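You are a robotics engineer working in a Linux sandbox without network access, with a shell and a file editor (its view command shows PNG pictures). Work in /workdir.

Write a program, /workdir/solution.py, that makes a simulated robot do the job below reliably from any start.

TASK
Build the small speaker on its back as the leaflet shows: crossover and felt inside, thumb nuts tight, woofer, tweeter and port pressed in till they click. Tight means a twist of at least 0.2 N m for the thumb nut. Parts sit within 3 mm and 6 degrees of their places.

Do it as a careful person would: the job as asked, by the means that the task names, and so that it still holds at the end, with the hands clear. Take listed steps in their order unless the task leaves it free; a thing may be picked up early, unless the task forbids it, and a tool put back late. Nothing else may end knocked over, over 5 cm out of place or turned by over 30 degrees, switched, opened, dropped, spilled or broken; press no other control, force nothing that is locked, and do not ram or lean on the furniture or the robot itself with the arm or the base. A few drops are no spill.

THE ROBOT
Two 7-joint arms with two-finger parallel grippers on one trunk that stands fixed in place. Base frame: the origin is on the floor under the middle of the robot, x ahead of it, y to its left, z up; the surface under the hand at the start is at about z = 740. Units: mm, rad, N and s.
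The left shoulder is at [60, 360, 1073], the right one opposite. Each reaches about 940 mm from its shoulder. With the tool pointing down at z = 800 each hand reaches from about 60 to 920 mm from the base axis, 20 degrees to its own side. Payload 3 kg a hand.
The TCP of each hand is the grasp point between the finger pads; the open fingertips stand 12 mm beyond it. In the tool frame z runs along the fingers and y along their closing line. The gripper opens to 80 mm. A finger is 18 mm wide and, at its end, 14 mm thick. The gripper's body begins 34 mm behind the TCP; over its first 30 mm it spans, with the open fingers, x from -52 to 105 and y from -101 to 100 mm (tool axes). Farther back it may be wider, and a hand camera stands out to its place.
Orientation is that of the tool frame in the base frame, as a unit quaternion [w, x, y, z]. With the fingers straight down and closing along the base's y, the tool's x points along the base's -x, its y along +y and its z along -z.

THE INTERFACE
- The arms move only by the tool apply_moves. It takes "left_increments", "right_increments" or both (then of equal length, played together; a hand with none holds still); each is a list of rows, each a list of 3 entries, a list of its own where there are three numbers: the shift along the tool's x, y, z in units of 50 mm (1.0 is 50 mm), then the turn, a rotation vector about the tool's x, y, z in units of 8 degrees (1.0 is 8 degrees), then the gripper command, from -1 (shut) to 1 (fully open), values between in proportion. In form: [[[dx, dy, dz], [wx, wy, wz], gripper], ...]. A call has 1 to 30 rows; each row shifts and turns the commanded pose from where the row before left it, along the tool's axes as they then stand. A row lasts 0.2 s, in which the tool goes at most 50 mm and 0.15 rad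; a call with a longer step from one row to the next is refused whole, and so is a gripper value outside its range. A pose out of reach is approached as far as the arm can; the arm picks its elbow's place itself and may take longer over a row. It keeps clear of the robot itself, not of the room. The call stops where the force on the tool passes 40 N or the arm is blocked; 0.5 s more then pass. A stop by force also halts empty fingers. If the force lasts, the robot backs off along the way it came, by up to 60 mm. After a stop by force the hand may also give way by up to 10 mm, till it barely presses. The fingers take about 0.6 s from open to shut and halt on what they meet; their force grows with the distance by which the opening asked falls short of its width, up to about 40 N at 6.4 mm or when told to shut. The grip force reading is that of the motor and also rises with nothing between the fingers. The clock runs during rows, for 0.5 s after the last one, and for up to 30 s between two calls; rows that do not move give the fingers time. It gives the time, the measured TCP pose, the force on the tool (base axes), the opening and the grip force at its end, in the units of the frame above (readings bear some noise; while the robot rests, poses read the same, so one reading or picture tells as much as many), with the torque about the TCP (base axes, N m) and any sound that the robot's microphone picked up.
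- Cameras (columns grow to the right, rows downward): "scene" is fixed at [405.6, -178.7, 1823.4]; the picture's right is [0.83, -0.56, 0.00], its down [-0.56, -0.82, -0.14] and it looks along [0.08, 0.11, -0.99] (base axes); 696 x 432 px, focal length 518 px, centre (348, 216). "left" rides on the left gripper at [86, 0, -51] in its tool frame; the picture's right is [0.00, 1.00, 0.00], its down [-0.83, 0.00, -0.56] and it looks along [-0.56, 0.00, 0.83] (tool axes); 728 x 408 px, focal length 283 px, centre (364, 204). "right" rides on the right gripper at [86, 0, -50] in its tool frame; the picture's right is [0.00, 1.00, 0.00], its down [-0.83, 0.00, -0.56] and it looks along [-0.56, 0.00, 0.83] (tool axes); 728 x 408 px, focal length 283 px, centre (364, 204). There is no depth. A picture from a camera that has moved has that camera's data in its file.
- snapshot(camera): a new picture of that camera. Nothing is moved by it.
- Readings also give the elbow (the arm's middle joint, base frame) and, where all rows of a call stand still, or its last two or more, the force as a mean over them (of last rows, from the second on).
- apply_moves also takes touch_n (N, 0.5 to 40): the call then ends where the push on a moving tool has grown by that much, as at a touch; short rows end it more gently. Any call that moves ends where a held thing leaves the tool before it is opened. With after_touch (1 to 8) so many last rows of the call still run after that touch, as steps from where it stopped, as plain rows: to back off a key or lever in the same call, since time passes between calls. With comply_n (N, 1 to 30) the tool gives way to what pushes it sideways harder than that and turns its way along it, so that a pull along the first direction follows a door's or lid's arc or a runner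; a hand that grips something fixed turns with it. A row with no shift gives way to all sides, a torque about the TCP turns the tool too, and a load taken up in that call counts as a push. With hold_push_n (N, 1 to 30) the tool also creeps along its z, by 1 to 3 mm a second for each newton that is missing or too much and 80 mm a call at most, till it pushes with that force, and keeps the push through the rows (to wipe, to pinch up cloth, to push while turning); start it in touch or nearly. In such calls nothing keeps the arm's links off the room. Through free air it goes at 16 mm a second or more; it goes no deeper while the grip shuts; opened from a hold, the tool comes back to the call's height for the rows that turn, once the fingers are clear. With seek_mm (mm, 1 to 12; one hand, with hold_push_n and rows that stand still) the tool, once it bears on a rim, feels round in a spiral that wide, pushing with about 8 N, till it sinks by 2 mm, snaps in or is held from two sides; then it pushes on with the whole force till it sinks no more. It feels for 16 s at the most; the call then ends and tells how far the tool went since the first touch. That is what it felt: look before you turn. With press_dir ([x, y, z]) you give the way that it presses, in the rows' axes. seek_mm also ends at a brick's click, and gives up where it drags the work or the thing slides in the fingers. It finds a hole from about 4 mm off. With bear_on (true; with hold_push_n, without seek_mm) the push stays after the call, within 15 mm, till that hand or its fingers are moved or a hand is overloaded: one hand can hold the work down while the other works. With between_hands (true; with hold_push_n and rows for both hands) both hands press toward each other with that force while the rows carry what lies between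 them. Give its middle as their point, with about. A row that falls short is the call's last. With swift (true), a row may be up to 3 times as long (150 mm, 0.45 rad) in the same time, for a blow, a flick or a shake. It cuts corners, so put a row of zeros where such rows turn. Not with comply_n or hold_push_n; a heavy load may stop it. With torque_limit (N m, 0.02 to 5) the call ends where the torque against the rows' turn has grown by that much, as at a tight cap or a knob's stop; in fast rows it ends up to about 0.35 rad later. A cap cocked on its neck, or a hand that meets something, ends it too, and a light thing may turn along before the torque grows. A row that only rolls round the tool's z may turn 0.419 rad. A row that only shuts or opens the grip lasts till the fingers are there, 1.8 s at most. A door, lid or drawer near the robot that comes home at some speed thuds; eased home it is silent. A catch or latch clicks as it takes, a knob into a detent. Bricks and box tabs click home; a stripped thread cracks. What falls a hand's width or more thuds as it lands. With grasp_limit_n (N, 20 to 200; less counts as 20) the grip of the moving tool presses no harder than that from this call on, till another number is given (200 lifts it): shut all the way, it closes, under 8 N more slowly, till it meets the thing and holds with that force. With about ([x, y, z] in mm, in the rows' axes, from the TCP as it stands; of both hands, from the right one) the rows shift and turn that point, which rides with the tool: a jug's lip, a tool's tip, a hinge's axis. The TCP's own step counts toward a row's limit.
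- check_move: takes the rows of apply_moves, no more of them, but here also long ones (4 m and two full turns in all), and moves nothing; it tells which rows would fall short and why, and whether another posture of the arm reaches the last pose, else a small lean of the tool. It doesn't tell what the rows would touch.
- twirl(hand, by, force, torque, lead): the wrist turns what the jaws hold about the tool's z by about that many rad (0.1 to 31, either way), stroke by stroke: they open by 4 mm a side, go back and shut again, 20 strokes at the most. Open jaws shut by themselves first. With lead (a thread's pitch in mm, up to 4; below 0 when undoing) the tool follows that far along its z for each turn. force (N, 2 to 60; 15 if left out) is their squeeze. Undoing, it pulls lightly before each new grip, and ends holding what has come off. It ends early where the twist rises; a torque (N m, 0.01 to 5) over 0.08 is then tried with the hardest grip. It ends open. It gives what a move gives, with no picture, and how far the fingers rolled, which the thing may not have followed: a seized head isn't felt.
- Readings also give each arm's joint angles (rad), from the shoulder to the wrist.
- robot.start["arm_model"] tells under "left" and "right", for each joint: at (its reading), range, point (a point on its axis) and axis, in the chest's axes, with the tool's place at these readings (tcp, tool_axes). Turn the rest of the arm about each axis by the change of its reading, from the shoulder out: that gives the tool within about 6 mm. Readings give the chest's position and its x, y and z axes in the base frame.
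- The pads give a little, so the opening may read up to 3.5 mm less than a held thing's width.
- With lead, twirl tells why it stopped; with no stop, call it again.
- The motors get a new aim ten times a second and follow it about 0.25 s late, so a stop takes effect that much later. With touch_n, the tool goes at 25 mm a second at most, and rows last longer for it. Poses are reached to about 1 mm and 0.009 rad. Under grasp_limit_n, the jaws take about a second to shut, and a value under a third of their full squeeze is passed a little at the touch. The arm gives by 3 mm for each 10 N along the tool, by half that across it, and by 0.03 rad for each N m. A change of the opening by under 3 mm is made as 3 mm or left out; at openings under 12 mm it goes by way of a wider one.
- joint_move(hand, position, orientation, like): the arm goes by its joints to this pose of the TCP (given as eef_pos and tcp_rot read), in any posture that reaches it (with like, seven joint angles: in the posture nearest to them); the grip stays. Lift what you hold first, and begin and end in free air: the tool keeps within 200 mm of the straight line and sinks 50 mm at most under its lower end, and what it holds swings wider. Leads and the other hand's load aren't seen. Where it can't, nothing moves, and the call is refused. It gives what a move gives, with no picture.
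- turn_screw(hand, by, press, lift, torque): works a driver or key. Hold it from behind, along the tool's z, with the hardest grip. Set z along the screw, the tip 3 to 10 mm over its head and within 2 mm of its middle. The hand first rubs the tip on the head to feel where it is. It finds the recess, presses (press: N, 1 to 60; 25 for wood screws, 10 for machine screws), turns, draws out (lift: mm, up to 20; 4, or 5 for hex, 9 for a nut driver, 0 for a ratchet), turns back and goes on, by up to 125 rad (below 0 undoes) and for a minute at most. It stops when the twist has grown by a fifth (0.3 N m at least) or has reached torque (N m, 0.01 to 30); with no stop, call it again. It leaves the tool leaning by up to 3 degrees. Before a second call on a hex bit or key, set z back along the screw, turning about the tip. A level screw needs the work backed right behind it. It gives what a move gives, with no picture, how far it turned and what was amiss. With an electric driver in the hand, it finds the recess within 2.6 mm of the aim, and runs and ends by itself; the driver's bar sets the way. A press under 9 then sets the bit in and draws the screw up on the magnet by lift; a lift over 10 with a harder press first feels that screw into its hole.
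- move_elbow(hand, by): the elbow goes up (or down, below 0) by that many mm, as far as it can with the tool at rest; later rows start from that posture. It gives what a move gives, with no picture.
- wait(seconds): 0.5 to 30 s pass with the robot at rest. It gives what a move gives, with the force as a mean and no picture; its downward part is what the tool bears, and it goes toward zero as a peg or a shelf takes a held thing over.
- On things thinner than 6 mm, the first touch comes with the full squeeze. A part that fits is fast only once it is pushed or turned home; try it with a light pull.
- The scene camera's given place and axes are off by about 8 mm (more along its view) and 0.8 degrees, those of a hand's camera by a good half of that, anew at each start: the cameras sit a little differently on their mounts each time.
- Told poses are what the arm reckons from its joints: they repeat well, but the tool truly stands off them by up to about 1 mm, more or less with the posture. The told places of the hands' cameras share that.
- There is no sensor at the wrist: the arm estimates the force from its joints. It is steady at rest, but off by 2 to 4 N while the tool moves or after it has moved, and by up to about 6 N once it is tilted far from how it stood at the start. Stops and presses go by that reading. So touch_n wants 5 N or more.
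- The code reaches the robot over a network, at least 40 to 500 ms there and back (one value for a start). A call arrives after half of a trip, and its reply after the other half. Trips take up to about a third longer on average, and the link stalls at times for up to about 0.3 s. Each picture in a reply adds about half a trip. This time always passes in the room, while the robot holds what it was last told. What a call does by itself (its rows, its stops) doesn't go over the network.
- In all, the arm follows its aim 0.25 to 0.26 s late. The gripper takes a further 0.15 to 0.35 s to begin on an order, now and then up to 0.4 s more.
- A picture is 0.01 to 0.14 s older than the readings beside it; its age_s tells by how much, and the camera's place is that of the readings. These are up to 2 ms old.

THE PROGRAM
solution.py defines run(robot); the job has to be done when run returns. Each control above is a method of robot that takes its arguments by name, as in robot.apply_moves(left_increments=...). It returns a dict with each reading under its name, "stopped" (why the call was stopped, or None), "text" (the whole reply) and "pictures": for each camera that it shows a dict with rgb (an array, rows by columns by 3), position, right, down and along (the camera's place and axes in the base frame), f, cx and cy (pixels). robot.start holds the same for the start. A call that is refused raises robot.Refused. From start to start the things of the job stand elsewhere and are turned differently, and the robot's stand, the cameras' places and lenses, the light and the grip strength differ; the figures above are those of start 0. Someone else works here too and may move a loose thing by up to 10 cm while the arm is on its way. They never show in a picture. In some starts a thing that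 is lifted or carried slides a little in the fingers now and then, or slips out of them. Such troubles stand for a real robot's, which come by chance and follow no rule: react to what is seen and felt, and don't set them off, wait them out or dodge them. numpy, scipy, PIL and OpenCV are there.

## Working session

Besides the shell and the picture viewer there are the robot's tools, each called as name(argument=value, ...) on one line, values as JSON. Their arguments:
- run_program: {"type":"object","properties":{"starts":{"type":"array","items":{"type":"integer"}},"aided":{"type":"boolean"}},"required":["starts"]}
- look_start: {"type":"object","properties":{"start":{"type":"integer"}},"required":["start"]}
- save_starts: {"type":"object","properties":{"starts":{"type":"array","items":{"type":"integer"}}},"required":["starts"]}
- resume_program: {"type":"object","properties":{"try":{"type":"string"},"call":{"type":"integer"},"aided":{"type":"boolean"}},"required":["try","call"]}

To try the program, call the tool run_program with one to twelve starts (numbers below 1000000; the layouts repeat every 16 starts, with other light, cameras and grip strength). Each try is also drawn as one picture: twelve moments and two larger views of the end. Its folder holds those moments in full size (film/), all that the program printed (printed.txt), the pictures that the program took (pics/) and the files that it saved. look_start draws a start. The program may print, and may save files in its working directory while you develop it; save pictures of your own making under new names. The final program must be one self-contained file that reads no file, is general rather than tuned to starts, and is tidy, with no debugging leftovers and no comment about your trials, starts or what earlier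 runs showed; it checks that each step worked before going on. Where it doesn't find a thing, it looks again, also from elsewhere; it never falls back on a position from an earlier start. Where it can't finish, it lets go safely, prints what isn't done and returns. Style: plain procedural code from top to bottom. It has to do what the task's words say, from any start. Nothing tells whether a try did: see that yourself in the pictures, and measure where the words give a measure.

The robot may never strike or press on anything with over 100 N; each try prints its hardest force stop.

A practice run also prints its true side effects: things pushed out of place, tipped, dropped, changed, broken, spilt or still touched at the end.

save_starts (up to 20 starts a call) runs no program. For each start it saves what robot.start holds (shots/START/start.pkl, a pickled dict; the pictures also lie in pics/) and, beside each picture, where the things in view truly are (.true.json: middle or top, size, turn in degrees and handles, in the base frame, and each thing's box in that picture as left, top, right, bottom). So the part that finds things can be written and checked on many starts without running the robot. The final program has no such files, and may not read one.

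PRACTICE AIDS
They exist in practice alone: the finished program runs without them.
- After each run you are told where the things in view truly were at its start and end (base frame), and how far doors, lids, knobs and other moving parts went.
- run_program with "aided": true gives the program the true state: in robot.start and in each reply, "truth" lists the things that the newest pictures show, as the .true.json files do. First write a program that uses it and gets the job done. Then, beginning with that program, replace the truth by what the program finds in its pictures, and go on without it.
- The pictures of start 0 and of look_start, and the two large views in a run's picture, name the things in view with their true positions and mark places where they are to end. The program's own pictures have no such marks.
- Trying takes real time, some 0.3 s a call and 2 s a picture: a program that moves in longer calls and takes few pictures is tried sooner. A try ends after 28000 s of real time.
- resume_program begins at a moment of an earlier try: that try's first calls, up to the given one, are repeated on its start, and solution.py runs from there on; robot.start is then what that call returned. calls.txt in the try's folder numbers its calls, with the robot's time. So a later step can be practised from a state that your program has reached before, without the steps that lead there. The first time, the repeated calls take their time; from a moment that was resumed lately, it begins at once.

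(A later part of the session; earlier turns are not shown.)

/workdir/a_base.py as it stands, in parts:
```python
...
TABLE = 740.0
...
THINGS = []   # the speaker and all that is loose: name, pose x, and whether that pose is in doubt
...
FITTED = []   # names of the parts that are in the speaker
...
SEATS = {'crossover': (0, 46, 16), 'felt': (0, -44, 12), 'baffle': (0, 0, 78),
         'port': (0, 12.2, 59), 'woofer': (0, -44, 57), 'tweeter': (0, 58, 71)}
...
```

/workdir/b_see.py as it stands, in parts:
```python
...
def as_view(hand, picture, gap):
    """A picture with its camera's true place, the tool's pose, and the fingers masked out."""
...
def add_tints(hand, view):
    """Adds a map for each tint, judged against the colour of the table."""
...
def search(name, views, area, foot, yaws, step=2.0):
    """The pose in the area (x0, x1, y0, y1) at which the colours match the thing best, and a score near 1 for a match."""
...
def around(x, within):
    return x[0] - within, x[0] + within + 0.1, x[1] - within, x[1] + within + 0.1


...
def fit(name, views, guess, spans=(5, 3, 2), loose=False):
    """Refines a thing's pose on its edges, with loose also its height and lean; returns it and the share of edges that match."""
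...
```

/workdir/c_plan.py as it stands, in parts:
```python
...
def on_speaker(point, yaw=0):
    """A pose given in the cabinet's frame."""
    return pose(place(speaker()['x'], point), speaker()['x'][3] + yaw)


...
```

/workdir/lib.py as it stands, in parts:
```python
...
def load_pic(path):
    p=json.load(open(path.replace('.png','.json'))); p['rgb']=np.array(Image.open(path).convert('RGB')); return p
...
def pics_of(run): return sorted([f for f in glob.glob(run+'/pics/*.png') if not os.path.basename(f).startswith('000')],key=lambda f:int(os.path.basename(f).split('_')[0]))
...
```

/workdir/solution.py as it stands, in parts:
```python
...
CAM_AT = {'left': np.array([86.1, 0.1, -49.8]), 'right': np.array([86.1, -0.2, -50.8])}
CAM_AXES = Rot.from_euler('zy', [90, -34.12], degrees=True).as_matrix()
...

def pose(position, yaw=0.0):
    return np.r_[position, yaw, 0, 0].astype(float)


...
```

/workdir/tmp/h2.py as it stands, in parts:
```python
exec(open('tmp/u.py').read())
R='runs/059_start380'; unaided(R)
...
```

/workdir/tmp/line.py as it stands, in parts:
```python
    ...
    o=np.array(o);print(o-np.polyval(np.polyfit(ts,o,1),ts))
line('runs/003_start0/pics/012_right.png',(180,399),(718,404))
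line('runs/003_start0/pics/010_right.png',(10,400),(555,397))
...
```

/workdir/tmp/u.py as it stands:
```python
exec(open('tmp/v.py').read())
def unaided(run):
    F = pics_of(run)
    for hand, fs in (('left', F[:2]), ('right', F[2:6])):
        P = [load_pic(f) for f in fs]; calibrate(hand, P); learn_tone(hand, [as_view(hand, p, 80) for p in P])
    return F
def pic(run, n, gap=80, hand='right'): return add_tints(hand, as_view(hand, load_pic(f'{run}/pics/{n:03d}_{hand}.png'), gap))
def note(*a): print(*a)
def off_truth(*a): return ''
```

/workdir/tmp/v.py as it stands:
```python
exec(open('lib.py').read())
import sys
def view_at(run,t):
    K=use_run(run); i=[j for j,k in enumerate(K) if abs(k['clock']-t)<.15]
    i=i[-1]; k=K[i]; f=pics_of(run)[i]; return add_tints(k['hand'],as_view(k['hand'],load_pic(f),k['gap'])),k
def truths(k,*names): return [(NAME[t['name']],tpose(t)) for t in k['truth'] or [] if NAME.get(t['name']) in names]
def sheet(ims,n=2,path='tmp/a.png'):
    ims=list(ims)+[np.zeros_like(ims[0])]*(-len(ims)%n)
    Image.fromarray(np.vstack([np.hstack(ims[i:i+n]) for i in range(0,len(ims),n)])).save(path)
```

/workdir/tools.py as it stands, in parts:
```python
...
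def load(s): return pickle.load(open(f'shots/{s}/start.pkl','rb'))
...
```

run_program(starts=[384,385,386,387,388,389,390,391,392,393,394,395])

```text
start 384: the program ran to its end; ended at 1275 s after 726 calls; force stops 0; side effects: none; picture: runs/062_start384/film.png
truly, at the start (base frame, mm): speaker cabinet middle [621.0, -91.0, 789.0], turned -89.0 degrees; crossover board middle [608.0, 63.0, 754.0], turned 95.0 degrees; felt block middle [777.0, 34.0, 753.0], turned -25.0 degrees; baffle board middle [713.0, -259.0, 766.0], turned -102.0 degrees; woofer middle [779.0, -108.0, 759.0], turned -8.0 degrees; tweeter middle [688.0, 144.0, 752.0], turned -95.0 degrees; port tube middle [375.0, 70.0, 758.0], turned 104.0 degrees; thumb nut middle [699.0, 58.0, 747.0], turned 177.0 degrees; thumb nut middle [491.0, -257.0, 747.0], turned -178.0 degrees; thumb nut middle [478.0, -179.0, 747.0], turned -108.0 degrees; thumb nut middle [566.0, -258.0, 747.0], turned 108.0 degrees; metal valve middle [703.0, 245.0, 779.0], turned -90.0 degrees; transformer module middle [765.0, 245.0, 780.0], turned -90.0 degrees; tall glass valve middle [765.0, 305.0, 802.0], turned -90.0 degrees; short glass valve middle [641.0, 305.0, 788.0], turned -90.0 degrees; transformer module middle [703.0, 305.0, 775.0], turned -90.0 degrees
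truly, at the end (base frame, mm): speaker cabinet middle [620.0, -82.0, 789.0], turned -105.0 degrees; baffle board middle [613.0, -81.0, 822.0], turned -105.0 degrees; woofer middle [571.0, -70.0, 816.0], turned 7.0 degrees; tweeter middle [669.0, -96.0, 823.0], turned 140.0 degrees; port tube middle [625.0, -84.0, 817.0], turned 34.0 degrees; thumb nut middle [522.0, -105.0, 834.0], turned -51.0 degrees; thumb nut middle [682.0, -148.0, 834.0], turned -140.0 degrees; thumb nut middle [707.0, -57.0, 834.0], turned -55.0 degrees; thumb nut middle [546.0, -14.0, 834.0], turned 156.0 degrees; baffle rest middle [692.0, -255.0, 751.0], turned -102.0 degrees; control knob middle [572.0, 375.0, 754.0], turned -90.0 degrees; control knob middle [572.0, 328.0, 754.0], turned -90.0 degrees; short glass valve middle [641.0, 305.0, 788.0], turned -90.0 degrees; control knob middle [572.0, 281.0, 754.0], turned -90.0 degrees; lamp lens middle [572.0, 234.0, 754.0], turned -90.0 degrees; short glass valve middle [703.0, 365.0, 788.0], turned -90.0 degrees
crossover: the crossover is not where it was
The speaker is built.

start 385: the program ran to its end; ended at 1292 s after 706 calls; force stops 0; side effects: none; picture: runs/062_start385/film.png
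truly, at the start (base frame, mm): speaker cabinet middle [725.0, -220.0, 789.0], turned -91.0 degrees; crossover board middle [500.0, -131.0, 754.0], turned -111.0 degrees; felt block middle [848.0, -83.0, 753.0], turned -93.0 degrees; baffle board middle [773.0, -375.0, 766.0], turned -87.0 degrees; woofer middle [741.0, -36.0, 759.0], turned 60.0 degrees; tweeter middle [744.0, 56.0, 752.0], turned 80.0 degrees; port tube middle [592.0, 65.0, 758.0], turned 73.0 degrees; thumb nut middle [881.0, 53.0, 747.0], turned 37.0 degrees; thumb nut middle [577.0, -182.0, 747.0], turned -57.0 degrees; thumb nut middle [830.0, -485.0, 747.0], turned -113.0 degrees; thumb nut middle [536.0, -281.0, 747.0], turned -15.0 degrees; lamp lens middle [672.0, 134.0, 754.0], turned -90.0 degrees; control knob middle [672.0, 181.0, 754.0], turned -90.0 degrees; short glass valve middle [741.0, 205.0, 788.0], turned -90.0 degrees; control knob middle [672.0, 228.0, 754.0], turned -90.0 degrees; control knob middle [672.0, 275.0, 754.0], turned -90.0 degrees
truly, at the end (base frame, mm): speaker cabinet middle [726.0, -214.0, 789.0], turned -114.0 degrees; baffle board middle [721.0, -212.0, 822.0], turned -114.0 degrees; woofer middle [681.0, -194.0, 816.0], turned 10.0 degrees; tweeter middle [774.0, -236.0, 823.0], turned -34.0 degrees; port tube middle [732.0, -217.0, 817.0], turned 9.0 degrees; thumb nut middle [626.0, -220.0, 834.0], turned 125.0 degrees; thumb nut middle [816.0, -203.0, 834.0], turned -34.0 degrees; thumb nut middle [777.0, -288.0, 834.0], turned -72.0 degrees; thumb nut middle [664.0, -134.0, 834.0], turned 23.0 degrees; baffle rest middle [752.0, -376.0, 751.0], turned -87.0 degrees; control knob middle [672.0, 275.0, 754.0], turned -90.0 degrees; control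 knob middle [672.0, 228.0, 754.0], turned -90.0 degrees; control knob middle [672.0, 181.0, 754.0], turned -90.0 degrees; short glass valve middle [741.0, 205.0, 788.0], turned -90.0 degrees; preamp chassis middle [750.0, 505.0, 792.0], turned -90.0 degrees
felt: the felt is not where it was
The speaker is built.

start 386: the program ran to its end; ended at 1701 s after 958 calls; force stops 0; side effects: none; picture: runs/062_start386/film.png
truly, at the start (base frame, mm): speaker cabinet middle [648.0, -95.0, 789.0], turned -93.0 degrees; crossover board middle [455.0, -1.0, 754.0], turned -101.0 degrees; felt block middle [764.0, 30.0, 753.0], turned -78.0 degrees; baffle board middle [633.0, -276.0, 766.0], turned -89.0 degrees; woofer middle [524.0, 130.0, 759.0], turned 177.0 degrees; tweeter middle [725.0, 124.0, 752.0], turned -107.0 degrees; port tube middle [602.0, 100.0, 758.0], turned 158.0 degrees; thumb nut middle [663.0, 9.0, 747.0], turned -78.0 degrees; thumb nut middle [668.0, 89.0, 747.0], turned -166.0 degrees; thumb nut middle [786.0, -200.0, 747.0], turned -159.0 degrees; thumb nut middle [459.0, -103.0, 747.0], turned -42.0 degrees; baffle rest middle [612.0, -277.0, 751.0], turned -89.0 degrees; short glass valve middle [641.0, 305.0, 788.0], turned -90.0 degrees; short glass valve middle [703.0, 365.0, 788.0], turned -90.0 degrees; transformer module middle [703.0, 305.0, 775.0], turned -90.0 degrees; tall glass valve middle [765.0, 305.0, 802.0], turned -90.0 degrees
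truly, at the end (base frame, mm): speaker cabinet middle [648.0, -90.0, 789.0], turned -109.0 degrees; baffle board middle [643.0, -87.0, 822.0], turned -109.0 degrees; woofer middle [601.0, -72.0, 816.0], turned 113.0 degrees; tweeter middle [698.0, -106.0, 823.0], turned -114.0 degrees; port tube middle [654.0, -91.0, 817.0], turned 98.0 degrees; thumb nut middle [549.0, -104.0, 834.0], turned -97.0 degrees; thumb nut middle [706.0, -160.0, 834.0], turned -151.0 degrees; thumb nut middle [737.0, -71.0, 834.0], turned -102.0 degrees; thumb nut middle [580.0, -16.0, 834.0], turned -3.0 degrees; baffle rest middle [612.0, -277.0, 751.0], turned -89.0 degrees; control knob middle [572.0, 328.0, 754.0], turned -90.0 degrees; short glass valve middle [641.0, 305.0, 788.0], turned -90.0 degrees; control knob middle [572.0, 281.0, 754.0], turned -90.0 degrees; lamp lens middle [572.0, 234.0, 754.0], turned -90.0 degrees; short glass valve middle [703.0, 365.0, 788.0], turned -90.0 degrees; transformer module middle [703.0, 305.0, 775.0], turned -90.0 degrees
thumb nut 2: a move of the right hand ended early: stopped in row 4 (right hand): the held thing left the tool; the commanded pose is now the measured one
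thumb nut 4: a move of the left hand ended early: stopped in row 6 (left hand): the held thing left the tool; the commanded pose is now the measured one
tweeter: a move of the right hand ended early: stopped in row 7 (right hand): the held thing left the tool; the commanded pose is now the measured one
tweeter: the right hand did not get through: stopped in row 10 (right hand): the held thing left the tool; the commanded pose is now the measured one
tweeter: a move of the right hand ended early: stopped in row 7 (right hand): the held thing left the tool; the commanded pose is now the measured one
The speaker is built.

start 387: the program ran to its end; ended at 1199 s after 726 calls; force stops 0; side effects: none; picture: runs/062_start387/film.png
truly, at the start (base frame, mm): speaker cabinet middle [782.0, -142.0, 789.0], turned 74.0 degrees; crossover board middle [867.0, 5.0, 754.0], turned -108.0 degrees; felt block middle [568.0, -18.0, 753.0], turned -88.0 degrees; baffle board middle [782.0, -316.0, 766.0], turned -91.0 degrees; woofer middle [680.0, 96.0, 759.0], turned 10.0 degrees; tweeter middle [773.0, 104.0, 752.0], turned -50.0 degrees; port tube middle [556.0, -121.0, 758.0], turned 68.0 degrees; thumb nut middle [519.0, 72.0, 747.0], turned 9.0 degrees; thumb nut middle [736.0, 8.0, 747.0], turned -153.0 degrees; thumb nut middle [643.0, -315.0, 747.0], turned 44.0 degrees; thumb nut middle [578.0, -378.0, 747.0], turned -93.0 degrees; lamp lens middle [672.0, 184.0, 754.0], turned -90.0 degrees; control knob middle [672.0, 231.0, 754.0], turned -90.0 degrees; short glass valve middle [741.0, 255.0, 788.0], turned -90.0 degrees; control knob middle [672.0, 278.0, 754.0], turned -90.0 degrees; control knob middle [672.0, 325.0, 754.0],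 turned -90.0 degrees
truly, at the end (base frame, mm): speaker cabinet middle [667.0, -145.0, 789.0], turned 67.0 degrees; baffle board middle [672.0, -147.0, 822.0], turned 67.0 degrees; woofer middle [713.0, -164.0, 816.0], turned -47.0 degrees; tweeter middle [619.0, -125.0, 823.0], turned -148.0 degrees; port tube middle [661.0, -142.0, 817.0], turned 15.0 degrees; thumb nut middle [578.0, -159.0, 834.0], turned 27.0 degrees; thumb nut middle [767.0, -136.0, 834.0], turned -27.0 degrees; thumb nut middle [614.0, -72.0, 834.0], turned 99.0 degrees; thumb nut middle [731.0, -223.0, 834.0], turned -28.0 degrees; baffle rest middle [761.0, -316.0, 751.0], turned -91.0 degrees; control knob middle [672.0, 325.0, 754.0], turned -90.0 degrees; control knob middle [672.0, 278.0, 754.0], turned -90.0 degrees; control knob middle [672.0, 231.0, 754.0], turned -90.0 degrees; short glass valve middle [741.0, 255.0, 788.0], turned -90.0 degrees; lamp lens middle [672.0, 184.0, 754.0], turned -90.0 degrees
thumb nut 3: the nut is not where it was
The speaker is built.

start 388: the program ran to its end; ended at 1253 s after 727 calls; force stops 0; side effects: none; picture: runs/062_start388/film.png
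truly, at the start (base frame, mm): speaker cabinet middle [643.0, -86.0, 789.0], turned -85.0 degrees; crossover board middle [795.0, -139.0, 754.0], turned -100.0 degrees; felt block middle [718.0, 125.0, 753.0], turned -162.0 degrees; baffle board middle [591.0, -308.0, 766.0], turned -85.0 degrees; woofer middle [435.0, 44.0, 759.0], turned -49.0 degrees; tweeter middle [625.0, 104.0, 752.0], turned -32.0 degrees; port tube middle [698.0, 49.0, 758.0], turned 72.0 degrees; thumb nut middle [542.0, -202.0, 747.0], turned -136.0 degrees; thumb nut middle [787.0, 12.0, 747.0], turned 137.0 degrees; thumb nut middle [409.0, -174.0, 747.0], turned -169.0 degrees; thumb nut middle [459.0, -37.0, 747.0], turned 14.0 degrees; lamp lens middle [572.0, 234.0, 754.0], turned -90.0 degrees; short glass valve middle [641.0, 305.0, 788.0], turned -90.0 degrees; control knob middle [572.0, 281.0, 754.0], turned -90.0 degrees; baffle rest middle [569.0, -310.0, 751.0], turned -85.0 degrees; metal valve middle [703.0, 245.0, 779.0], turned -90.0 degrees
truly, at the end (base frame, mm): speaker cabinet middle [645.0, -84.0, 789.0], turned -90.0 degrees; baffle board middle [639.0, -84.0, 822.0], turned -90.0 degrees; woofer middle [595.0, -84.0, 816.0], turned -95.0 degrees; tweeter middle [697.0, -84.0, 823.0], turned -71.0 degrees; port tube middle [651.0, -84.0, 817.0], turned 69.0 degrees; thumb nut middle [722.0, -37.0, 834.0], turned -107.0 degrees; thumb nut middle [555.0, -131.0, 834.0], turned 132.0 degrees; thumb nut middle [721.0, -131.0, 834.0], turned -138.0 degrees; thumb nut middle [556.0, -37.0, 834.0], turned 97.0 degrees; baffle rest middle [569.0, -310.0, 751.0], turned -85.0 degrees; valve rack middle [670.0, 305.0, 750.0], turned -90.0 degrees; metal valve middle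 [703.0, 245.0, 779.0], turned -90.0 degrees; tall glass valve middle [765.0, 305.0, 802.0], turned -90.0 degrees; transformer module middle [765.0, 245.0, 780.0], turned -90.0 degrees
port: the port is not where it was
The speaker is built.

start 389: the program ran to its end; ended at 1636 s after 806 calls; force stops 0; side effects: none; picture: runs/062_start389/film.png
truly, at the start (base frame, mm): speaker cabinet middle [679.0, -117.0, 789.0], turned -96.0 degrees; crossover board middle [488.0, 18.0, 754.0], turned -119.0 degrees; felt block middle [710.0, 99.0, 753.0], turned 174.0 degrees; baffle board middle [642.0, -293.0, 766.0], turned -91.0 degrees; woofer middle [597.0, 120.0, 759.0], turned -95.0 degrees; tweeter middle [810.0, 97.0, 752.0], turned 166.0 degrees; port tube middle [449.0, -155.0, 758.0], turned -29.0 degrees; thumb nut middle [562.0, -1.0, 747.0], turned 31.0 degrees; thumb nut middle [780.0, -2.0, 747.0], turned 85.0 degrees; thumb nut middle [378.0, -235.0, 747.0], turned 170.0 degrees; thumb nut middle [509.0, -177.0, 747.0], turned 131.0 degrees; short glass valve middle [641.0, 305.0, 788.0], turned -90.0 degrees; lamp lens middle [572.0, 234.0, 754.0], turned -90.0 degrees; control knob middle [572.0, 281.0, 754.0], turned -90.0 degrees; control knob middle [572.0, 328.0, 754.0], turned -90.0 degrees; metal valve middle [703.0, 245.0, 779.0], turned -90.0 degrees
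truly, at the end (base frame, mm): speaker cabinet middle [683.0, -101.0, 789.0], turned -122.0 degrees; baffle board middle [678.0, -98.0, 822.0], turned -123.0 degrees; woofer middle [641.0, -74.0, 816.0], turned -167.0 degrees; tweeter middle [727.0, -129.0, 823.0], turned -48.0 degrees; port tube middle [688.0, -104.0, 817.0], turned -92.0 degrees; thumb nut middle [722.0, -182.0, 834.0], turned -11.0 degrees; thumb nut middle [582.0, -93.0, 834.0], turned -166.0 degrees; thumb nut middle [633.0, -14.0, 834.0], turned -155.0 degrees; thumb nut middle [773.0, -103.0, 834.0], turned -26.0 degrees; baffle rest middle [621.0, -293.0, 751.0], turned -91.0 degrees; control knob middle [572.0, 375.0, 754.0], turned -90.0 degrees; control knob middle [572.0, 328.0, 754.0], turned -90.0 degrees; short glass valve middle [641.0, 305.0, 788.0], turned -90.0 degrees; control knob middle [572.0, 281.0, 754.0], turned -90.0 degrees; lamp lens middle [572.0, 234.0, 754.0], turned -90.0 degrees; short glass valve middle [703.0, 365.0, 788.0], turned -90.0 degrees
thumb nut 1: the right hand did not get through: stopped in row 14 (right hand): the held thing left the tool; the commanded pose is now the measured one
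tweeter: a move of the right hand ended early: stopped in row 5 (right hand): the held thing left the tool; the commanded pose is now the measured one
The speaker is built.

start 390: the program ran to its end; ended at 1533 s after 803 calls; force stops 0; side effects: none; picture: runs/062_start390/film.png
truly, at the start (base frame, mm): speaker cabinet middle [790.0, -118.0, 789.0], turned 86.0 degrees; crossover board middle [528.0, -49.0, 754.0], turned 139.0 degrees; felt block middle [834.0, 54.0, 753.0], turned -97.0 degrees; baffle board middle [805.0, -268.0, 766.0], turned -88.0 degrees; woofer middle [744.0, 23.0, 759.0], turned -22.0 degrees; tweeter middle [700.0, 151.0, 752.0], turned -58.0 degrees; port tube middle [619.0, 144.0, 758.0], turned -52.0 degrees; thumb nut middle [580.0, -245.0, 747.0], turned -152.0 degrees; thumb nut middle [774.0, 138.0, 747.0], turned -167.0 degrees; thumb nut middle [801.0, -409.0, 747.0], turned 164.0 degrees; thumb nut middle [619.0, -4.0, 747.0], turned 92.0 degrees; lamp lens middle [672.0, 234.0, 754.0], turned -90.0 degrees; control knob middle [672.0, 281.0, 754.0], turned -90.0 degrees; control knob middle [672.0, 328.0, 754.0], turned -90.0 degrees; short glass valve middle [741.0, 305.0, 788.0], turned -90.0 degrees; baffle rest middle [784.0, -269.0, 751.0], turned -88.0 degrees
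truly, at the end (base frame, mm): speaker cabinet middle [687.0, -118.0, 789.0], turned 70.0 degrees; baffle board middle [693.0, -119.0, 822.0], turned 70.0 degrees; woofer middle [734.0, -134.0, 816.0], turned 28.0 degrees; tweeter middle [638.0, -100.0, 823.0], turned -88.0 degrees; port tube middle [681.0, -115.0, 817.0], turned -112.0 degrees; thumb nut middle [599.0, -136.0, 834.0], turned -118.0 degrees; thumb nut middle [787.0, -104.0, 834.0], turned 160.0 degrees; thumb nut middle [631.0, -48.0, 834.0], turned -140.0 degrees; thumb nut middle [755.0, -192.0, 834.0], turned 165.0 degrees; baffle rest middle [784.0, -269.0, 751.0], turned -88.0 degrees; control knob middle [672.0, 375.0, 754.0], turned -90.0 degrees; control knob middle [672.0, 328.0, 754.0], turned -90.0 degrees; control knob middle [672.0, 281.0, 754.0], turned -90.0 degrees; lamp lens middle [672.0, 234.0, 754.0], turned -90.0 degrees; short glass valve middle [741.0, 305.0, 788.0], turned -90.0 degrees
crossover: a move of the left hand ended early: stopped in row 5 (left hand): the held thing left the tool; the commanded pose is now the measured one
crossover: the right hand did not get through: stopped in row 12 (right hand): the held thing left the tool; the commanded pose is now the measured one
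The speaker is built.

start 391: the program ran to its end; ended at 1045 s after 686 calls; force stops 0; side effects: none; picture: runs/062_start391/film.png
truly, at the start (base frame, mm): speaker cabinet middle [673.0, -62.0, 789.0], turned -82.0 degrees; crossover board middle [437.0, -51.0, 754.0], turned 80.0 degrees; felt block middle [918.0, 185.0, 753.0], turned 72.0 degrees; baffle board middle [596.0, -236.0, 766.0], turned -89.0 degrees; woofer middle [725.0, 80.0, 759.0], turned 51.0 degrees; tweeter middle [519.0, -6.0, 752.0], turned -109.0 degrees; port tube middle [440.0, 116.0, 758.0], turned 91.0 degrees; thumb nut middle [459.0, 68.0, 747.0], turned 108.0 degrees; thumb nut middle [601.0, 104.0, 747.0], turned -140.0 degrees; thumb nut middle [754.0, -309.0, 747.0], turned -116.0 degrees; thumb nut middle [677.0, -416.0, 747.0], turned -22.0 degrees; baffle rest middle [574.0, -236.0, 751.0], turned -89.0 degrees; lamp lens middle [572.0, 234.0, 754.0], turned -90.0 degrees; short glass valve middle [641.0, 305.0, 788.0], turned -90.0 degrees; control knob middle [572.0, 281.0, 754.0], turned -90.0 degrees; metal valve middle [703.0, 245.0, 779.0], turned -90.0 degrees
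truly, at the end (base frame, mm): speaker cabinet middle [671.0, -54.0, 789.0], turned -100.0 degrees; baffle board middle [665.0, -53.0, 822.0], turned -100.0 degrees; woofer middle [621.0, -45.0, 816.0], turned 112.0 degrees; tweeter middle [722.0, -63.0, 823.0], turned -164.0 degrees; port tube middle [677.0, -55.0, 817.0], turned 31.0 degrees; thumb nut middle [575.0, -84.0, 834.0], turned 88.0 degrees; thumb nut middle [755.0, -22.0, 834.0], turned -128.0 degrees; thumb nut middle [592.0, 8.0, 834.0], turned -59.0 degrees; thumb nut middle [738.0, -114.0, 834.0], turned 27.0 degrees; baffle rest middle [574.0, -236.0, 751.0], turned -89.0 degrees; control knob middle [572.0, 375.0, 754.0], turned -90.0 degrees; control knob middle [572.0, 328.0, 754.0], turned -90.0 degrees; short glass valve middle [641.0, 305.0, 788.0], turned -90.0 degrees; control knob middle [572.0, 281.0, 754.0], turned -90.0 degrees; lamp lens middle [572.0, 234.0, 754.0], turned -90.0 degrees; short glass valve middle [703.0, 365.0, 788.0], turned -90.0 degrees
The speaker is built.

start 392: the program ran to its end; ended at 1479 s after 731 calls; force stops 0; side effects: none; picture: runs/062_start392/film.png
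truly, at the start (base frame, mm): speaker cabinet middle [700.0, -159.0, 789.0], turned -93.0 degrees; crossover board middle [655.0, 103.0, 754.0], turned -5.0 degrees; felt block middle [783.0, 0.0, 753.0], turned -155.0 degrees; baffle board middle [750.0, -360.0, 766.0], turned -115.0 degrees; woofer middle [481.0, -56.0, 759.0], turned -161.0 degrees; tweeter middle [561.0, 32.0, 752.0], turned -66.0 degrees; port tube middle [772.0, 95.0, 758.0], turned 122.0 degrees; thumb nut middle [544.0, -174.0, 747.0], turned 71.0 degrees; thumb nut middle [674.0, 7.0, 747.0], turned -90.0 degrees; thumb nut middle [572.0, -402.0, 747.0], turned 43.0 degrees; thumb nut middle [587.0, -258.0, 747.0], turned -76.0 degrees; baffle rest middle [731.0, -351.0, 751.0], turned -115.0 degrees; short glass valve middle [691.0, 255.0, 788.0], turned -90.0 degrees; lamp lens middle [622.0, 184.0, 754.0], turned -90.0 degrees; control knob middle [622.0, 231.0, 754.0], turned -90.0 degrees; control knob middle [622.0, 278.0, 754.0], turned -90.0 degrees
truly, at the end (base frame, mm): speaker cabinet middle [701.0, -157.0, 789.0], turned -95.0 degrees; baffle board middle [695.0, -156.0, 822.0], turned -95.0 degrees; woofer middle [651.0, -152.0, 816.0], turned 161.0 degrees; tweeter middle [752.0, -161.0, 823.0], turned -15.0 degrees; port tube middle [707.0, -157.0, 817.0], turned 102.0 degrees; thumb nut middle [608.0, -196.0, 834.0], turned 121.0 degrees; thumb nut middle [616.0, -103.0, 834.0], turned 27.0 degrees; thumb nut middle [774.0, -210.0, 834.0], turned 114.0 degrees; thumb nut middle [782.0, -117.0, 834.0], turned -26.0 degrees; baffle rest middle [731.0, -351.0, 751.0], turned -115.0 degrees; control knob middle [622.0, 325.0, 754.0], turned -90.0 degrees; control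 knob middle [622.0, 278.0, 754.0], turned -90.0 degrees; control knob middle [622.0, 231.0, 754.0], turned -90.0 degrees; short glass valve middle [691.0, 255.0, 788.0], turned -90.0 degrees; lamp lens middle [622.0, 184.0, 754.0], turned -90.0 degrees; short glass valve middle [753.0, 315.0, 788.0], turned -90.0 degrees
tweeter: a move of the right hand ended early: stopped in row 4 (right hand): the held thing left the tool; the commanded pose is now the measured one
The speaker is built.

start 393: the program ran to its end; ended at 1426 s after 824 calls; force stops 0; side effects: none; picture: runs/062_start393/film.png
truly, at the start (base frame, mm): speaker cabinet middle [637.0, -109.0, 789.0], turned -88.0 degrees; crossover board middle [473.0, -139.0, 754.0], turned 80.0 degrees; felt block middle [562.0, 50.0, 753.0], turned 156.0 degrees; baffle board middle [687.0, -306.0, 766.0], turned -90.0 degrees; woofer middle [769.0, 56.0, 759.0], turned -74.0 degrees; tweeter middle [823.0, 164.0, 752.0], turned -135.0 degrees; port tube middle [450.0, 47.0, 758.0], turned 4.0 degrees; thumb nut middle [779.0, -119.0, 747.0], turned 152.0 degrees; thumb nut middle [675.0, 49.0, 747.0], turned -10.0 degrees; thumb nut middle [468.0, -286.0, 747.0], turned -61.0 degrees; thumb nut middle [764.0, -207.0, 747.0], turned -31.0 degrees; short glass valve middle [641.0, 305.0, 788.0], turned -90.0 degrees; lamp lens middle [572.0, 234.0, 754.0], turned -90.0 degrees; control knob middle [572.0, 281.0, 754.0], turned -90.0 degrees; control knob middle [572.0, 328.0, 754.0], turned -90.0 degrees; metal valve middle [703.0, 245.0, 779.0], turned -90.0 degrees
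truly, at the end (base frame, mm): speaker cabinet middle [634.0, -107.0, 789.0], turned -93.0 degrees; baffle board middle [628.0, -106.0, 822.0], turned -93.0 degrees; woofer middle [584.0, -103.0, 816.0], turned -112.0 degrees; tweeter middle [686.0, -108.0, 823.0], turned -173.0 degrees; port tube middle [640.0, -106.0, 817.0], turned -43.0 degrees; thumb nut middle [543.0, -149.0, 834.0], turned 42.0 degrees; thumb nut middle [548.0, -55.0, 834.0], turned 108.0 degrees; thumb nut middle [709.0, -157.0, 834.0], turned -22.0 degrees; thumb nut middle [713.0, -64.0, 834.0], turned 41.0 degrees; baffle rest middle [665.0, -306.0, 751.0], turned -90.0 degrees; control knob middle [572.0, 375.0, 754.0], turned -90.0 degrees; control knob middle [572.0, 328.0, 754.0], turned -90.0 degrees; short glass valve middle [641.0, 305.0, 788.0], turned -90.0 degrees; control knob middle [572.0, 281.0, 754.0], turned -90.0 degrees; lamp lens middle [572.0, 234.0, 754.0], turned -90.0 degrees; short glass valve middle [703.0, 365.0, 788.0], turned -90.0 degrees
thumb nut 1: the nut is not where it was
thumb nut 4: the right hand did not get through: stopped in row 8 (right hand): the held thing left the tool; the commanded pose is now the measured one
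thumb nut 4: a move of the left hand ended early: stopped in row 5 (left hand): the held thing left the tool; the commanded pose is now the measured one
The speaker is built.

start 394: the program ran to its end; ended at 1238 s after 715 calls; force stops 0; side effects: none; picture: runs/062_start394/film.png
truly, at the start (base frame, mm): speaker cabinet middle [625.0, -106.0, 789.0], turned -92.0 degrees; crossover board middle [585.0, 150.0, 754.0], turned 95.0 degrees; felt block middle [698.0, 158.0, 753.0], turned -79.0 degrees; baffle board middle [665.0, -315.0, 766.0], turned -79.0 degrees; woofer middle [670.0, 41.0, 759.0], turned 155.0 degrees; tweeter middle [761.0, 78.0, 752.0], turned 81.0 degrees; port tube middle [468.0, 69.0, 758.0], turned 83.0 degrees; thumb nut middle [471.0, -20.0, 747.0], turned 2.0 degrees; thumb nut middle [761.0, 1.0, 747.0], turned 86.0 degrees; thumb nut middle [532.0, -206.0, 747.0], turned -21.0 degrees; thumb nut middle [446.0, -291.0, 747.0], turned -73.0 degrees; short glass valve middle [641.0, 305.0, 788.0], turned -90.0 degrees; metal valve middle [703.0, 245.0, 779.0], turned -90.0 degrees; tall glass valve middle [765.0, 305.0, 802.0], turned -90.0 degrees; transformer module middle [703.0, 305.0, 775.0], turned -90.0 degrees; short glass valve middle [703.0, 365.0, 788.0], turned -90.0 degrees
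truly, at the end (base frame, mm): speaker cabinet middle [617.0, -93.0, 789.0], turned -112.0 degrees; baffle board middle [612.0, -91.0, 822.0], turned -112.0 degrees; woofer middle [571.0, -75.0, 816.0], turned -151.0 degrees; tweeter middle [666.0, -113.0, 823.0], turned 25.0 degrees; port tube middle [623.0, -96.0, 817.0], turned -4.0 degrees; thumb nut middle [552.0, -16.0, 834.0], turned 107.0 degrees; thumb nut middle [706.0, -78.0, 834.0], turned 134.0 degrees; thumb nut middle [517.0, -103.0, 834.0], turned -7.0 degrees; thumb nut middle [672.0, -165.0, 834.0], turned -37.0 degrees; baffle rest middle [643.0, -319.0, 751.0], turned -79.0 degrees; control knob middle [572.0, 375.0, 754.0], turned -90.0 degrees; control knob middle [572.0, 328.0, 754.0], turned -90.0 degrees; short glass valve middle [641.0, 305.0, 788.0], turned -90.0 degrees; control knob middle [572.0, 281.0, 754.0], turned -90.0 degrees; lamp lens middle [572.0, 234.0, 754.0], turned -90.0 degrees; short glass valve middle [703.0, 365.0, 788.0], turned -90.0 degrees
thumb nut 1: the cabinet is not where it was
The speaker is built.

start 395: the program ran to its end; ended at 1438 s after 749 calls; force stops 0; side effects: none; picture: runs/062_start395/film.png
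truly, at the start (base frame, mm): speaker cabinet middle [678.0, -108.0, 789.0], turned -81.0 degrees; crossover board middle [403.0, -86.0, 754.0], turned 166.0 degrees; felt block middle [770.0, 89.0, 753.0], turned -96.0 degrees; baffle board middle [704.0, -292.0, 766.0], turned -87.0 degrees; woofer middle [672.0, 61.0, 759.0], turned 23.0 degrees; tweeter middle [584.0, 87.0, 752.0], turned -22.0 degrees; port tube middle [484.0, -97.0, 758.0], turned -165.0 degrees; thumb nut middle [693.0, 137.0, 747.0], turned -69.0 degrees; thumb nut middle [523.0, 72.0, 747.0], turned -106.0 degrees; thumb nut middle [481.0, -41.0, 747.0], turned -146.0 degrees; thumb nut middle [554.0, -290.0, 747.0], turned -41.0 degrees; lamp lens middle [572.0, 234.0, 754.0], turned -90.0 degrees; metal valve middle [703.0, 245.0, 779.0], turned -90.0 degrees; short glass valve middle [641.0, 305.0, 788.0], turned -90.0 degrees; control knob middle [572.0, 281.0, 754.0], turned -90.0 degrees; transformer module middle [765.0, 245.0, 780.0], turned -90.0 degrees
truly, at the end (base frame, mm): speaker cabinet middle [662.0, -103.0, 789.0], turned -101.0 degrees; baffle board middle [655.0, -102.0, 822.0], turned -101.0 degrees; woofer middle [612.0, -94.0, 816.0], turned -22.0 degrees; tweeter middle [712.0, -112.0, 823.0], turned -73.0 degrees; port tube middle [667.0, -104.0, 817.0], turned 154.0 degrees; thumb nut middle [566.0, -133.0, 834.0], turned -135.0 degrees; thumb nut middle [746.0, -71.0, 834.0], turned -96.0 degrees; thumb nut middle [583.0, -40.0, 834.0], turned 163.0 degrees; thumb nut middle [729.0, -163.0, 834.0], turned -2.0 degrees; baffle rest middle [683.0, -293.0, 751.0], turned -87.0 degrees; control knob middle [572.0, 375.0, 754.0], turned -90.0 degrees; control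 knob middle [572.0, 328.0, 754.0], turned -90.0 degrees; short glass valve middle [641.0, 305.0, 788.0], turned -90.0 degrees; control knob middle [572.0, 281.0, 754.0], turned -90.0 degrees; lamp lens middle [572.0, 234.0, 754.0], turned -90.0 degrees; short glass valve middle [703.0, 365.0, 788.0], turned -90.0 degrees
thumb nut 2: the right hand did not get through: stopped in row 10 (right hand): the held thing left the tool; the commanded pose is now the measured one
thumb nut 3: a move of the right hand ended early: stopped in row 4 (right hand): the held thing left the tool; the commanded pose is now the measured one
The speaker is built.
```

```bash
cd /workdir && cmp solution.py tmp/final_062.py && ls runs/062_start384 runs/062_start384/film && cat > tmp/h3.py <<'E'
import numpy as np
D = {384:((620,-82,-105),(613,-81),(571,-70),(669,-96),(625,-84),[(522,-105),(682,-148),(707,-57),(546,-14)]),
385:((726,-214,-114),(721,-212),(681,-194),(774,-236),(732,-217),[(626,-220),(816,-203),(777,-288),(664,-134)]),
386:((648,-90,-109),(643,-87),(601,-72),(698,-106),(654,-91),[(549,-104),(706,-160),(737,-71),(580,-16)]),
387:((667,-145,67),(672,-147),(713,-164),(619,-125),(661,-142),[(578,-159),(767,-136),(614,-72),(731,-223)]),
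388:((645,-84,-90),(639,-84),(595,-84),(697,-84),(651,-84),[(722,-37),(555,-131),(721,-131),(556,-37)]),
389:((683,-101,-122),(678,-98),(641,-74),(727,-129),(688,-104),[(722,-182),(582,-93),(633,-14),(773,-103)]),
390:((687,-118,70),(693,-119),(734,-134),(638,-100),(681,-115),[(599,-136),(787,-104),(631,-48),(755,-192)]),
391:((671,-54,-100),(665,-53),(621,-45),(722,-63),(677,-55),[(575,-84),(755,-22),(592,8),(738,-114)]),
392:((701,-157,-95),(695,-156),(651,-152),(752,-161),(707,-157),[(608,-196),(616,-103),(774,-210),(782,-117)]),
393:((634,-107,-93),(628,-106),(584,-103),(686,-108),(640,-106),[(543,-149),(548,-55),(709,-157),(713,-64)]),
394:((617,-93,-112),(612,-91),(571,-75),(666,-113),(623,-96),[(552,-16),(706,-78),(517,-103),(672,-165)]),
395:((662,-103,-101),(655,-102),(612,-94),(712,-112),(667,-104),[(566,-133),(746,-71),(583,-40),(729,-163)])}
for s,(c,b,w,t,p,N) in D.items():
    a=np.radians(c[2]); R=np.array([[np.cos(a),-np.sin(a)],[np.sin(a),np.cos(a)]]); o=np.array(c[:2])+R@[0,-6]
    L=lambda q:(np.array(q)-o)@R
    e=[np.linalg.norm(L(q)-r) for q,r in ((b,(0,0)),(w,(0,-44)),(t,(0,58)),(p,(0,12)))]+[np.linalg.norm(abs(L(n))-(47,83)) for n in N]
    print(s,np.round(e,1))
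E
python tmp/h3.py
cat > tmp/h4.py <<'E'
exec(open('tmp/u.py').read())
ims=[]
for s in range(384,396):
    R='runs/062_start%d'%s; F=[f for f in pics_of(R) if f.endswith('right.png')]; best=None
    for f in F[:70]:
        p=json.load(open(f.replace('.png','.json')))
        told=Rot.from_matrix(np.array([p['right'],p['down'],p['along']]).T).as_matrix(); tool=told@CAM_AXES.T
        tcp=np.array(p['position'])-tool@CAM_AT['right']
        if abs(tcp[2]-960)<3:
            im=np.array(Image.open(f).convert('RGB')).astype(float)[30:300,220:510]
            green=((im[...,1]>1.5*im[...,0]+10)&(im[...,1]>1.1*im[...,2])).sum()
            if green>150: best=f
    im=np.array(Image.open(best).convert('RGB'))[0:340,184:544].copy(); cv2.putText(im,'%d %s'%(s,os.path.basename(best)[:3]),(5,20),0,.7,(255,0,255),2); ims.append(im)
sheet(ims,4)
E
python tmp/h4.py
```

```text
runs/062_start384:
calls.txt
film
film.png
pics
printed.txt
solution.py

runs/062_start384/film:
00_0s.png
01_53s.png
02_93s.png
03_157s.png
04_231s.png
05_338s.png
06_416s.png
07_576s.png
08_795s.png
09_979s.png
10_1145s.png
11_1275s.png
384 [1.3 1.2 1.3 0.9 0.6 0.7 0.7 0.5]
385 [0.7 0.8 1.  0.8 0.8 0.8 0.3 0.9]
386 [1.2 1.7 1.2 1.  1.5 0.7 1.  1. ]
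387 [0.6 0.5 0.3 0.8 0.9 0.6 0.6 0.4]
388 [0. 0. 0. 0. 0. 1. 1. 0.]
389 [0.2 0.6 0.5 0.2 1.4 0.9 0.6 1.1]
390 [1.1 1.1 0.3 1.  0.5 0.4 0.6 0.7]
391 [0.1 0.8 0.2 0.1 0.9 0.9 0.6 0.8]
392 [0.5 0.7 1.  0.5 0.3 0.7 0.7 0.2]
393 [0.7 1.4 1.7 1.3 0.4 0.6 1.1 0.4]
394 [0.6 0.8 0.9 0.9 0.1 0.3 0.3 1.3]
395 [1.1 1.1 1.4 0.9 0.9 0.8 0.6 0.9]Traceback (most recent call last):
    fp.seek(0)
    ^^^^^^^
AttributeError: 'NoneType' object has no attribute 'seek'

During handling of the above exception, another exception occurred:

Traceback (most recent call last):
  File "/workdir/tmp/h4.py", line 13, in <module>
    im=np.array(Image.open(best).convert('RGB'))[0:340,184:544].copy(); cv2.putText(im,'%d %s'%(s,os.path.basename(best)[:3]),(5,20),0,.7,(255,0,255),2); ims.append(im)
                ~~~~~~~~~~^^^^^^
AttributeError: 'NoneType' object has no attribute 'read'
```

View /workdir/tmp/a.png

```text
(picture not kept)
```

View /workdir/runs/062_start386/film.png

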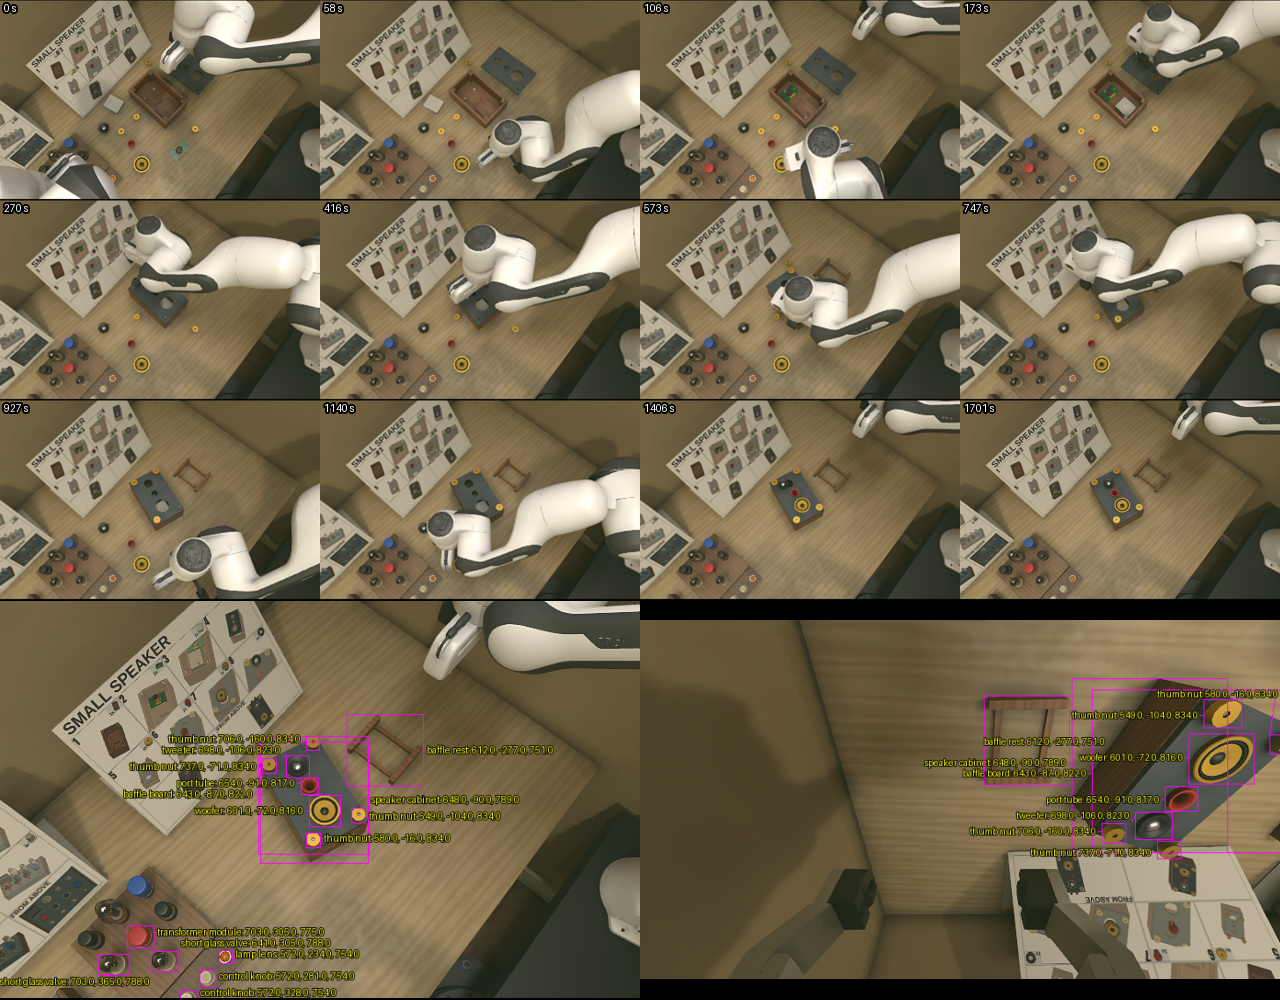

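```bash
cd /workdir && cat > tmp/h4.py <<'E'
exec(open('tmp/u.py').read())
def note(*a): pass
ims=[]
for s in range(384,396):
    R='runs/062_start%d'%s; unaided(R); F=[f for f in pics_of(R) if f.endswith('right.png')]; best=None
    for f in F[:70]:
        p=json.load(open(f.replace('.png','.json')))
        told=Rot.from_matrix(np.array([p['right'],p['down'],p['along']]).T).as_matrix(); tool=told@CAM_AXES.T
        tcp=np.array(p['position'])-tool@CAM_AT['right']
        if abs(tcp[2]-960)<3:
            v=add_tints('right',as_view('right',load_pic(f),80))
            if v['green'][30:300,250:480].sum()>150 and v['grey'][30:300,250:480].sum()<9000: best=f,v,tcp
    f,v,tcp=best
    FITTED[:]=['crossover']; THINGS[:]=[]
    c,_=search('cabinet',[v],around(tcp,60),TABLE,np.arange(0,180,3),3); THINGS.append(dict(name='cabinet',x=c))
    c,_=max((fit('cabinet',[v],c+[0,0,0,h,0,0],(8,5,3,2)) for h in (0,180)),key=lambda r:r[1]); THINGS[0]['x']=c
    out=[]
    for n in 'crossover','felt':
        x,m=fit(n,[v],on_speaker(SEATS[n]),(8,5,3,2)); d=x-on_speaker(SEATS[n]); out.append('%s %.1f mm %.1f deg (match %.2f)'%(n,np.hypot(*d[:2]),d[3],m))
    print(s,*out)
    im=np.array(Image.open(f).convert('RGB'))[0:340,184:544].copy(); cv2.putText(im,'%d %s'%(s,os.path.basename(f)[:3]),(5,20),0,.7,(255,0,255),2); ims.append(im)
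sheet(ims,4,'tmp/b.png')
E
python tmp/h4.py
```

```text
384 crossover 0.3 mm 0.3 deg (match 0.87) felt 1.8 mm 0.3 deg (match 1.00)
385 crossover 0.3 mm 0.4 deg (match 0.87) felt 1.2 mm -0.6 deg (match 1.00)
386 crossover 0.6 mm -0.1 deg (match 0.86) felt 0.9 mm 0.3 deg (match 1.00)
387 crossover 0.4 mm -0.5 deg (match 0.84) felt 4.0 mm -0.3 deg (match 1.00)
388 crossover 0.4 mm -0.0 deg (match 0.84) felt 1.1 mm 0.4 deg (match 1.00)
389 crossover 0.4 mm 0.0 deg (match 0.87) felt 0.3 mm -0.1 deg (match 0.94)
390 crossover 0.3 mm 0.7 deg (match 0.80) felt 2.6 mm -0.0 deg (match 1.00)
391 crossover 0.7 mm 0.3 deg (match 0.87) felt 1.2 mm 0.1 deg (match 0.97)
392 crossover 0.6 mm 0.1 deg (match 0.88) felt 1.2 mm -0.4 deg (match 1.00)
393 crossover 0.5 mm 0.7 deg (match 0.86) felt 1.9 mm 0.8 deg (match 1.00)
394 crossover 1.6 mm 0.1 deg (match 0.83) felt 1.2 mm 0.6 deg (match 1.00)
395 crossover 0.6 mm -0.0 deg (match 0.84) felt 0.8 mm 0.1 deg (match 0.99)
```

View /workdir/tmp/b.png

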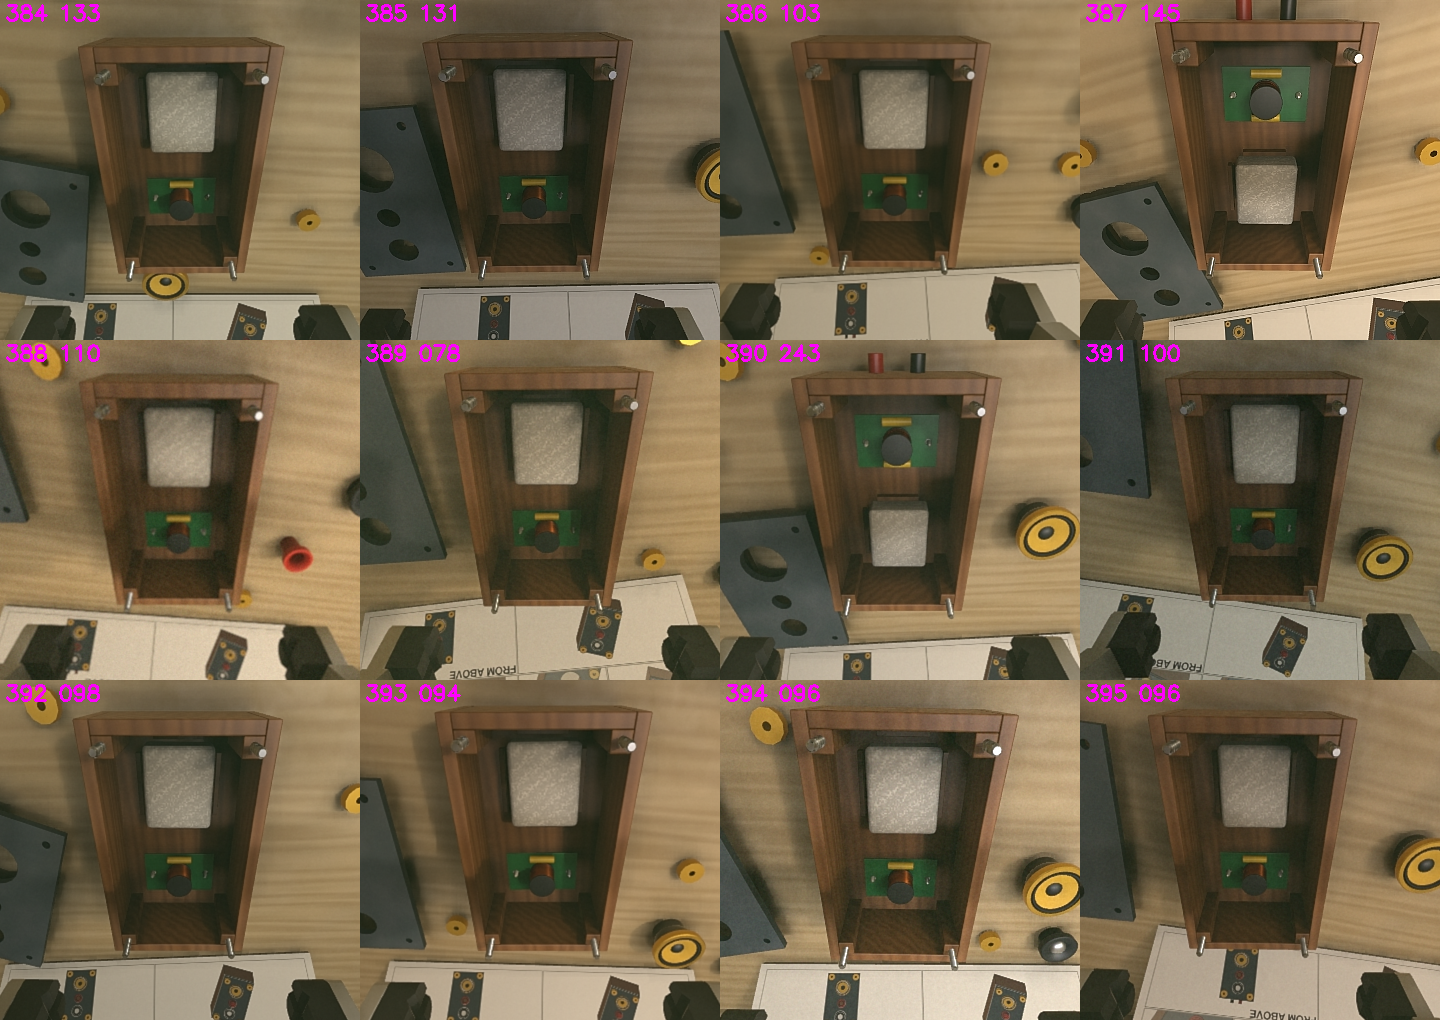

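```bash
cd /workdir && cat > solution.py <<'E'
def run(robot):
    for t in robot.snapshot(camera='right')['truth']:
        if t['name'] in ('speaker cabinet', 'felt block', 'crossover board'):
            print({k: v for k, v in t.items() if k in ('name', 'centre', 'yaw', 'size', 'foot_top_z')})
E
```

```text
(no output)
```

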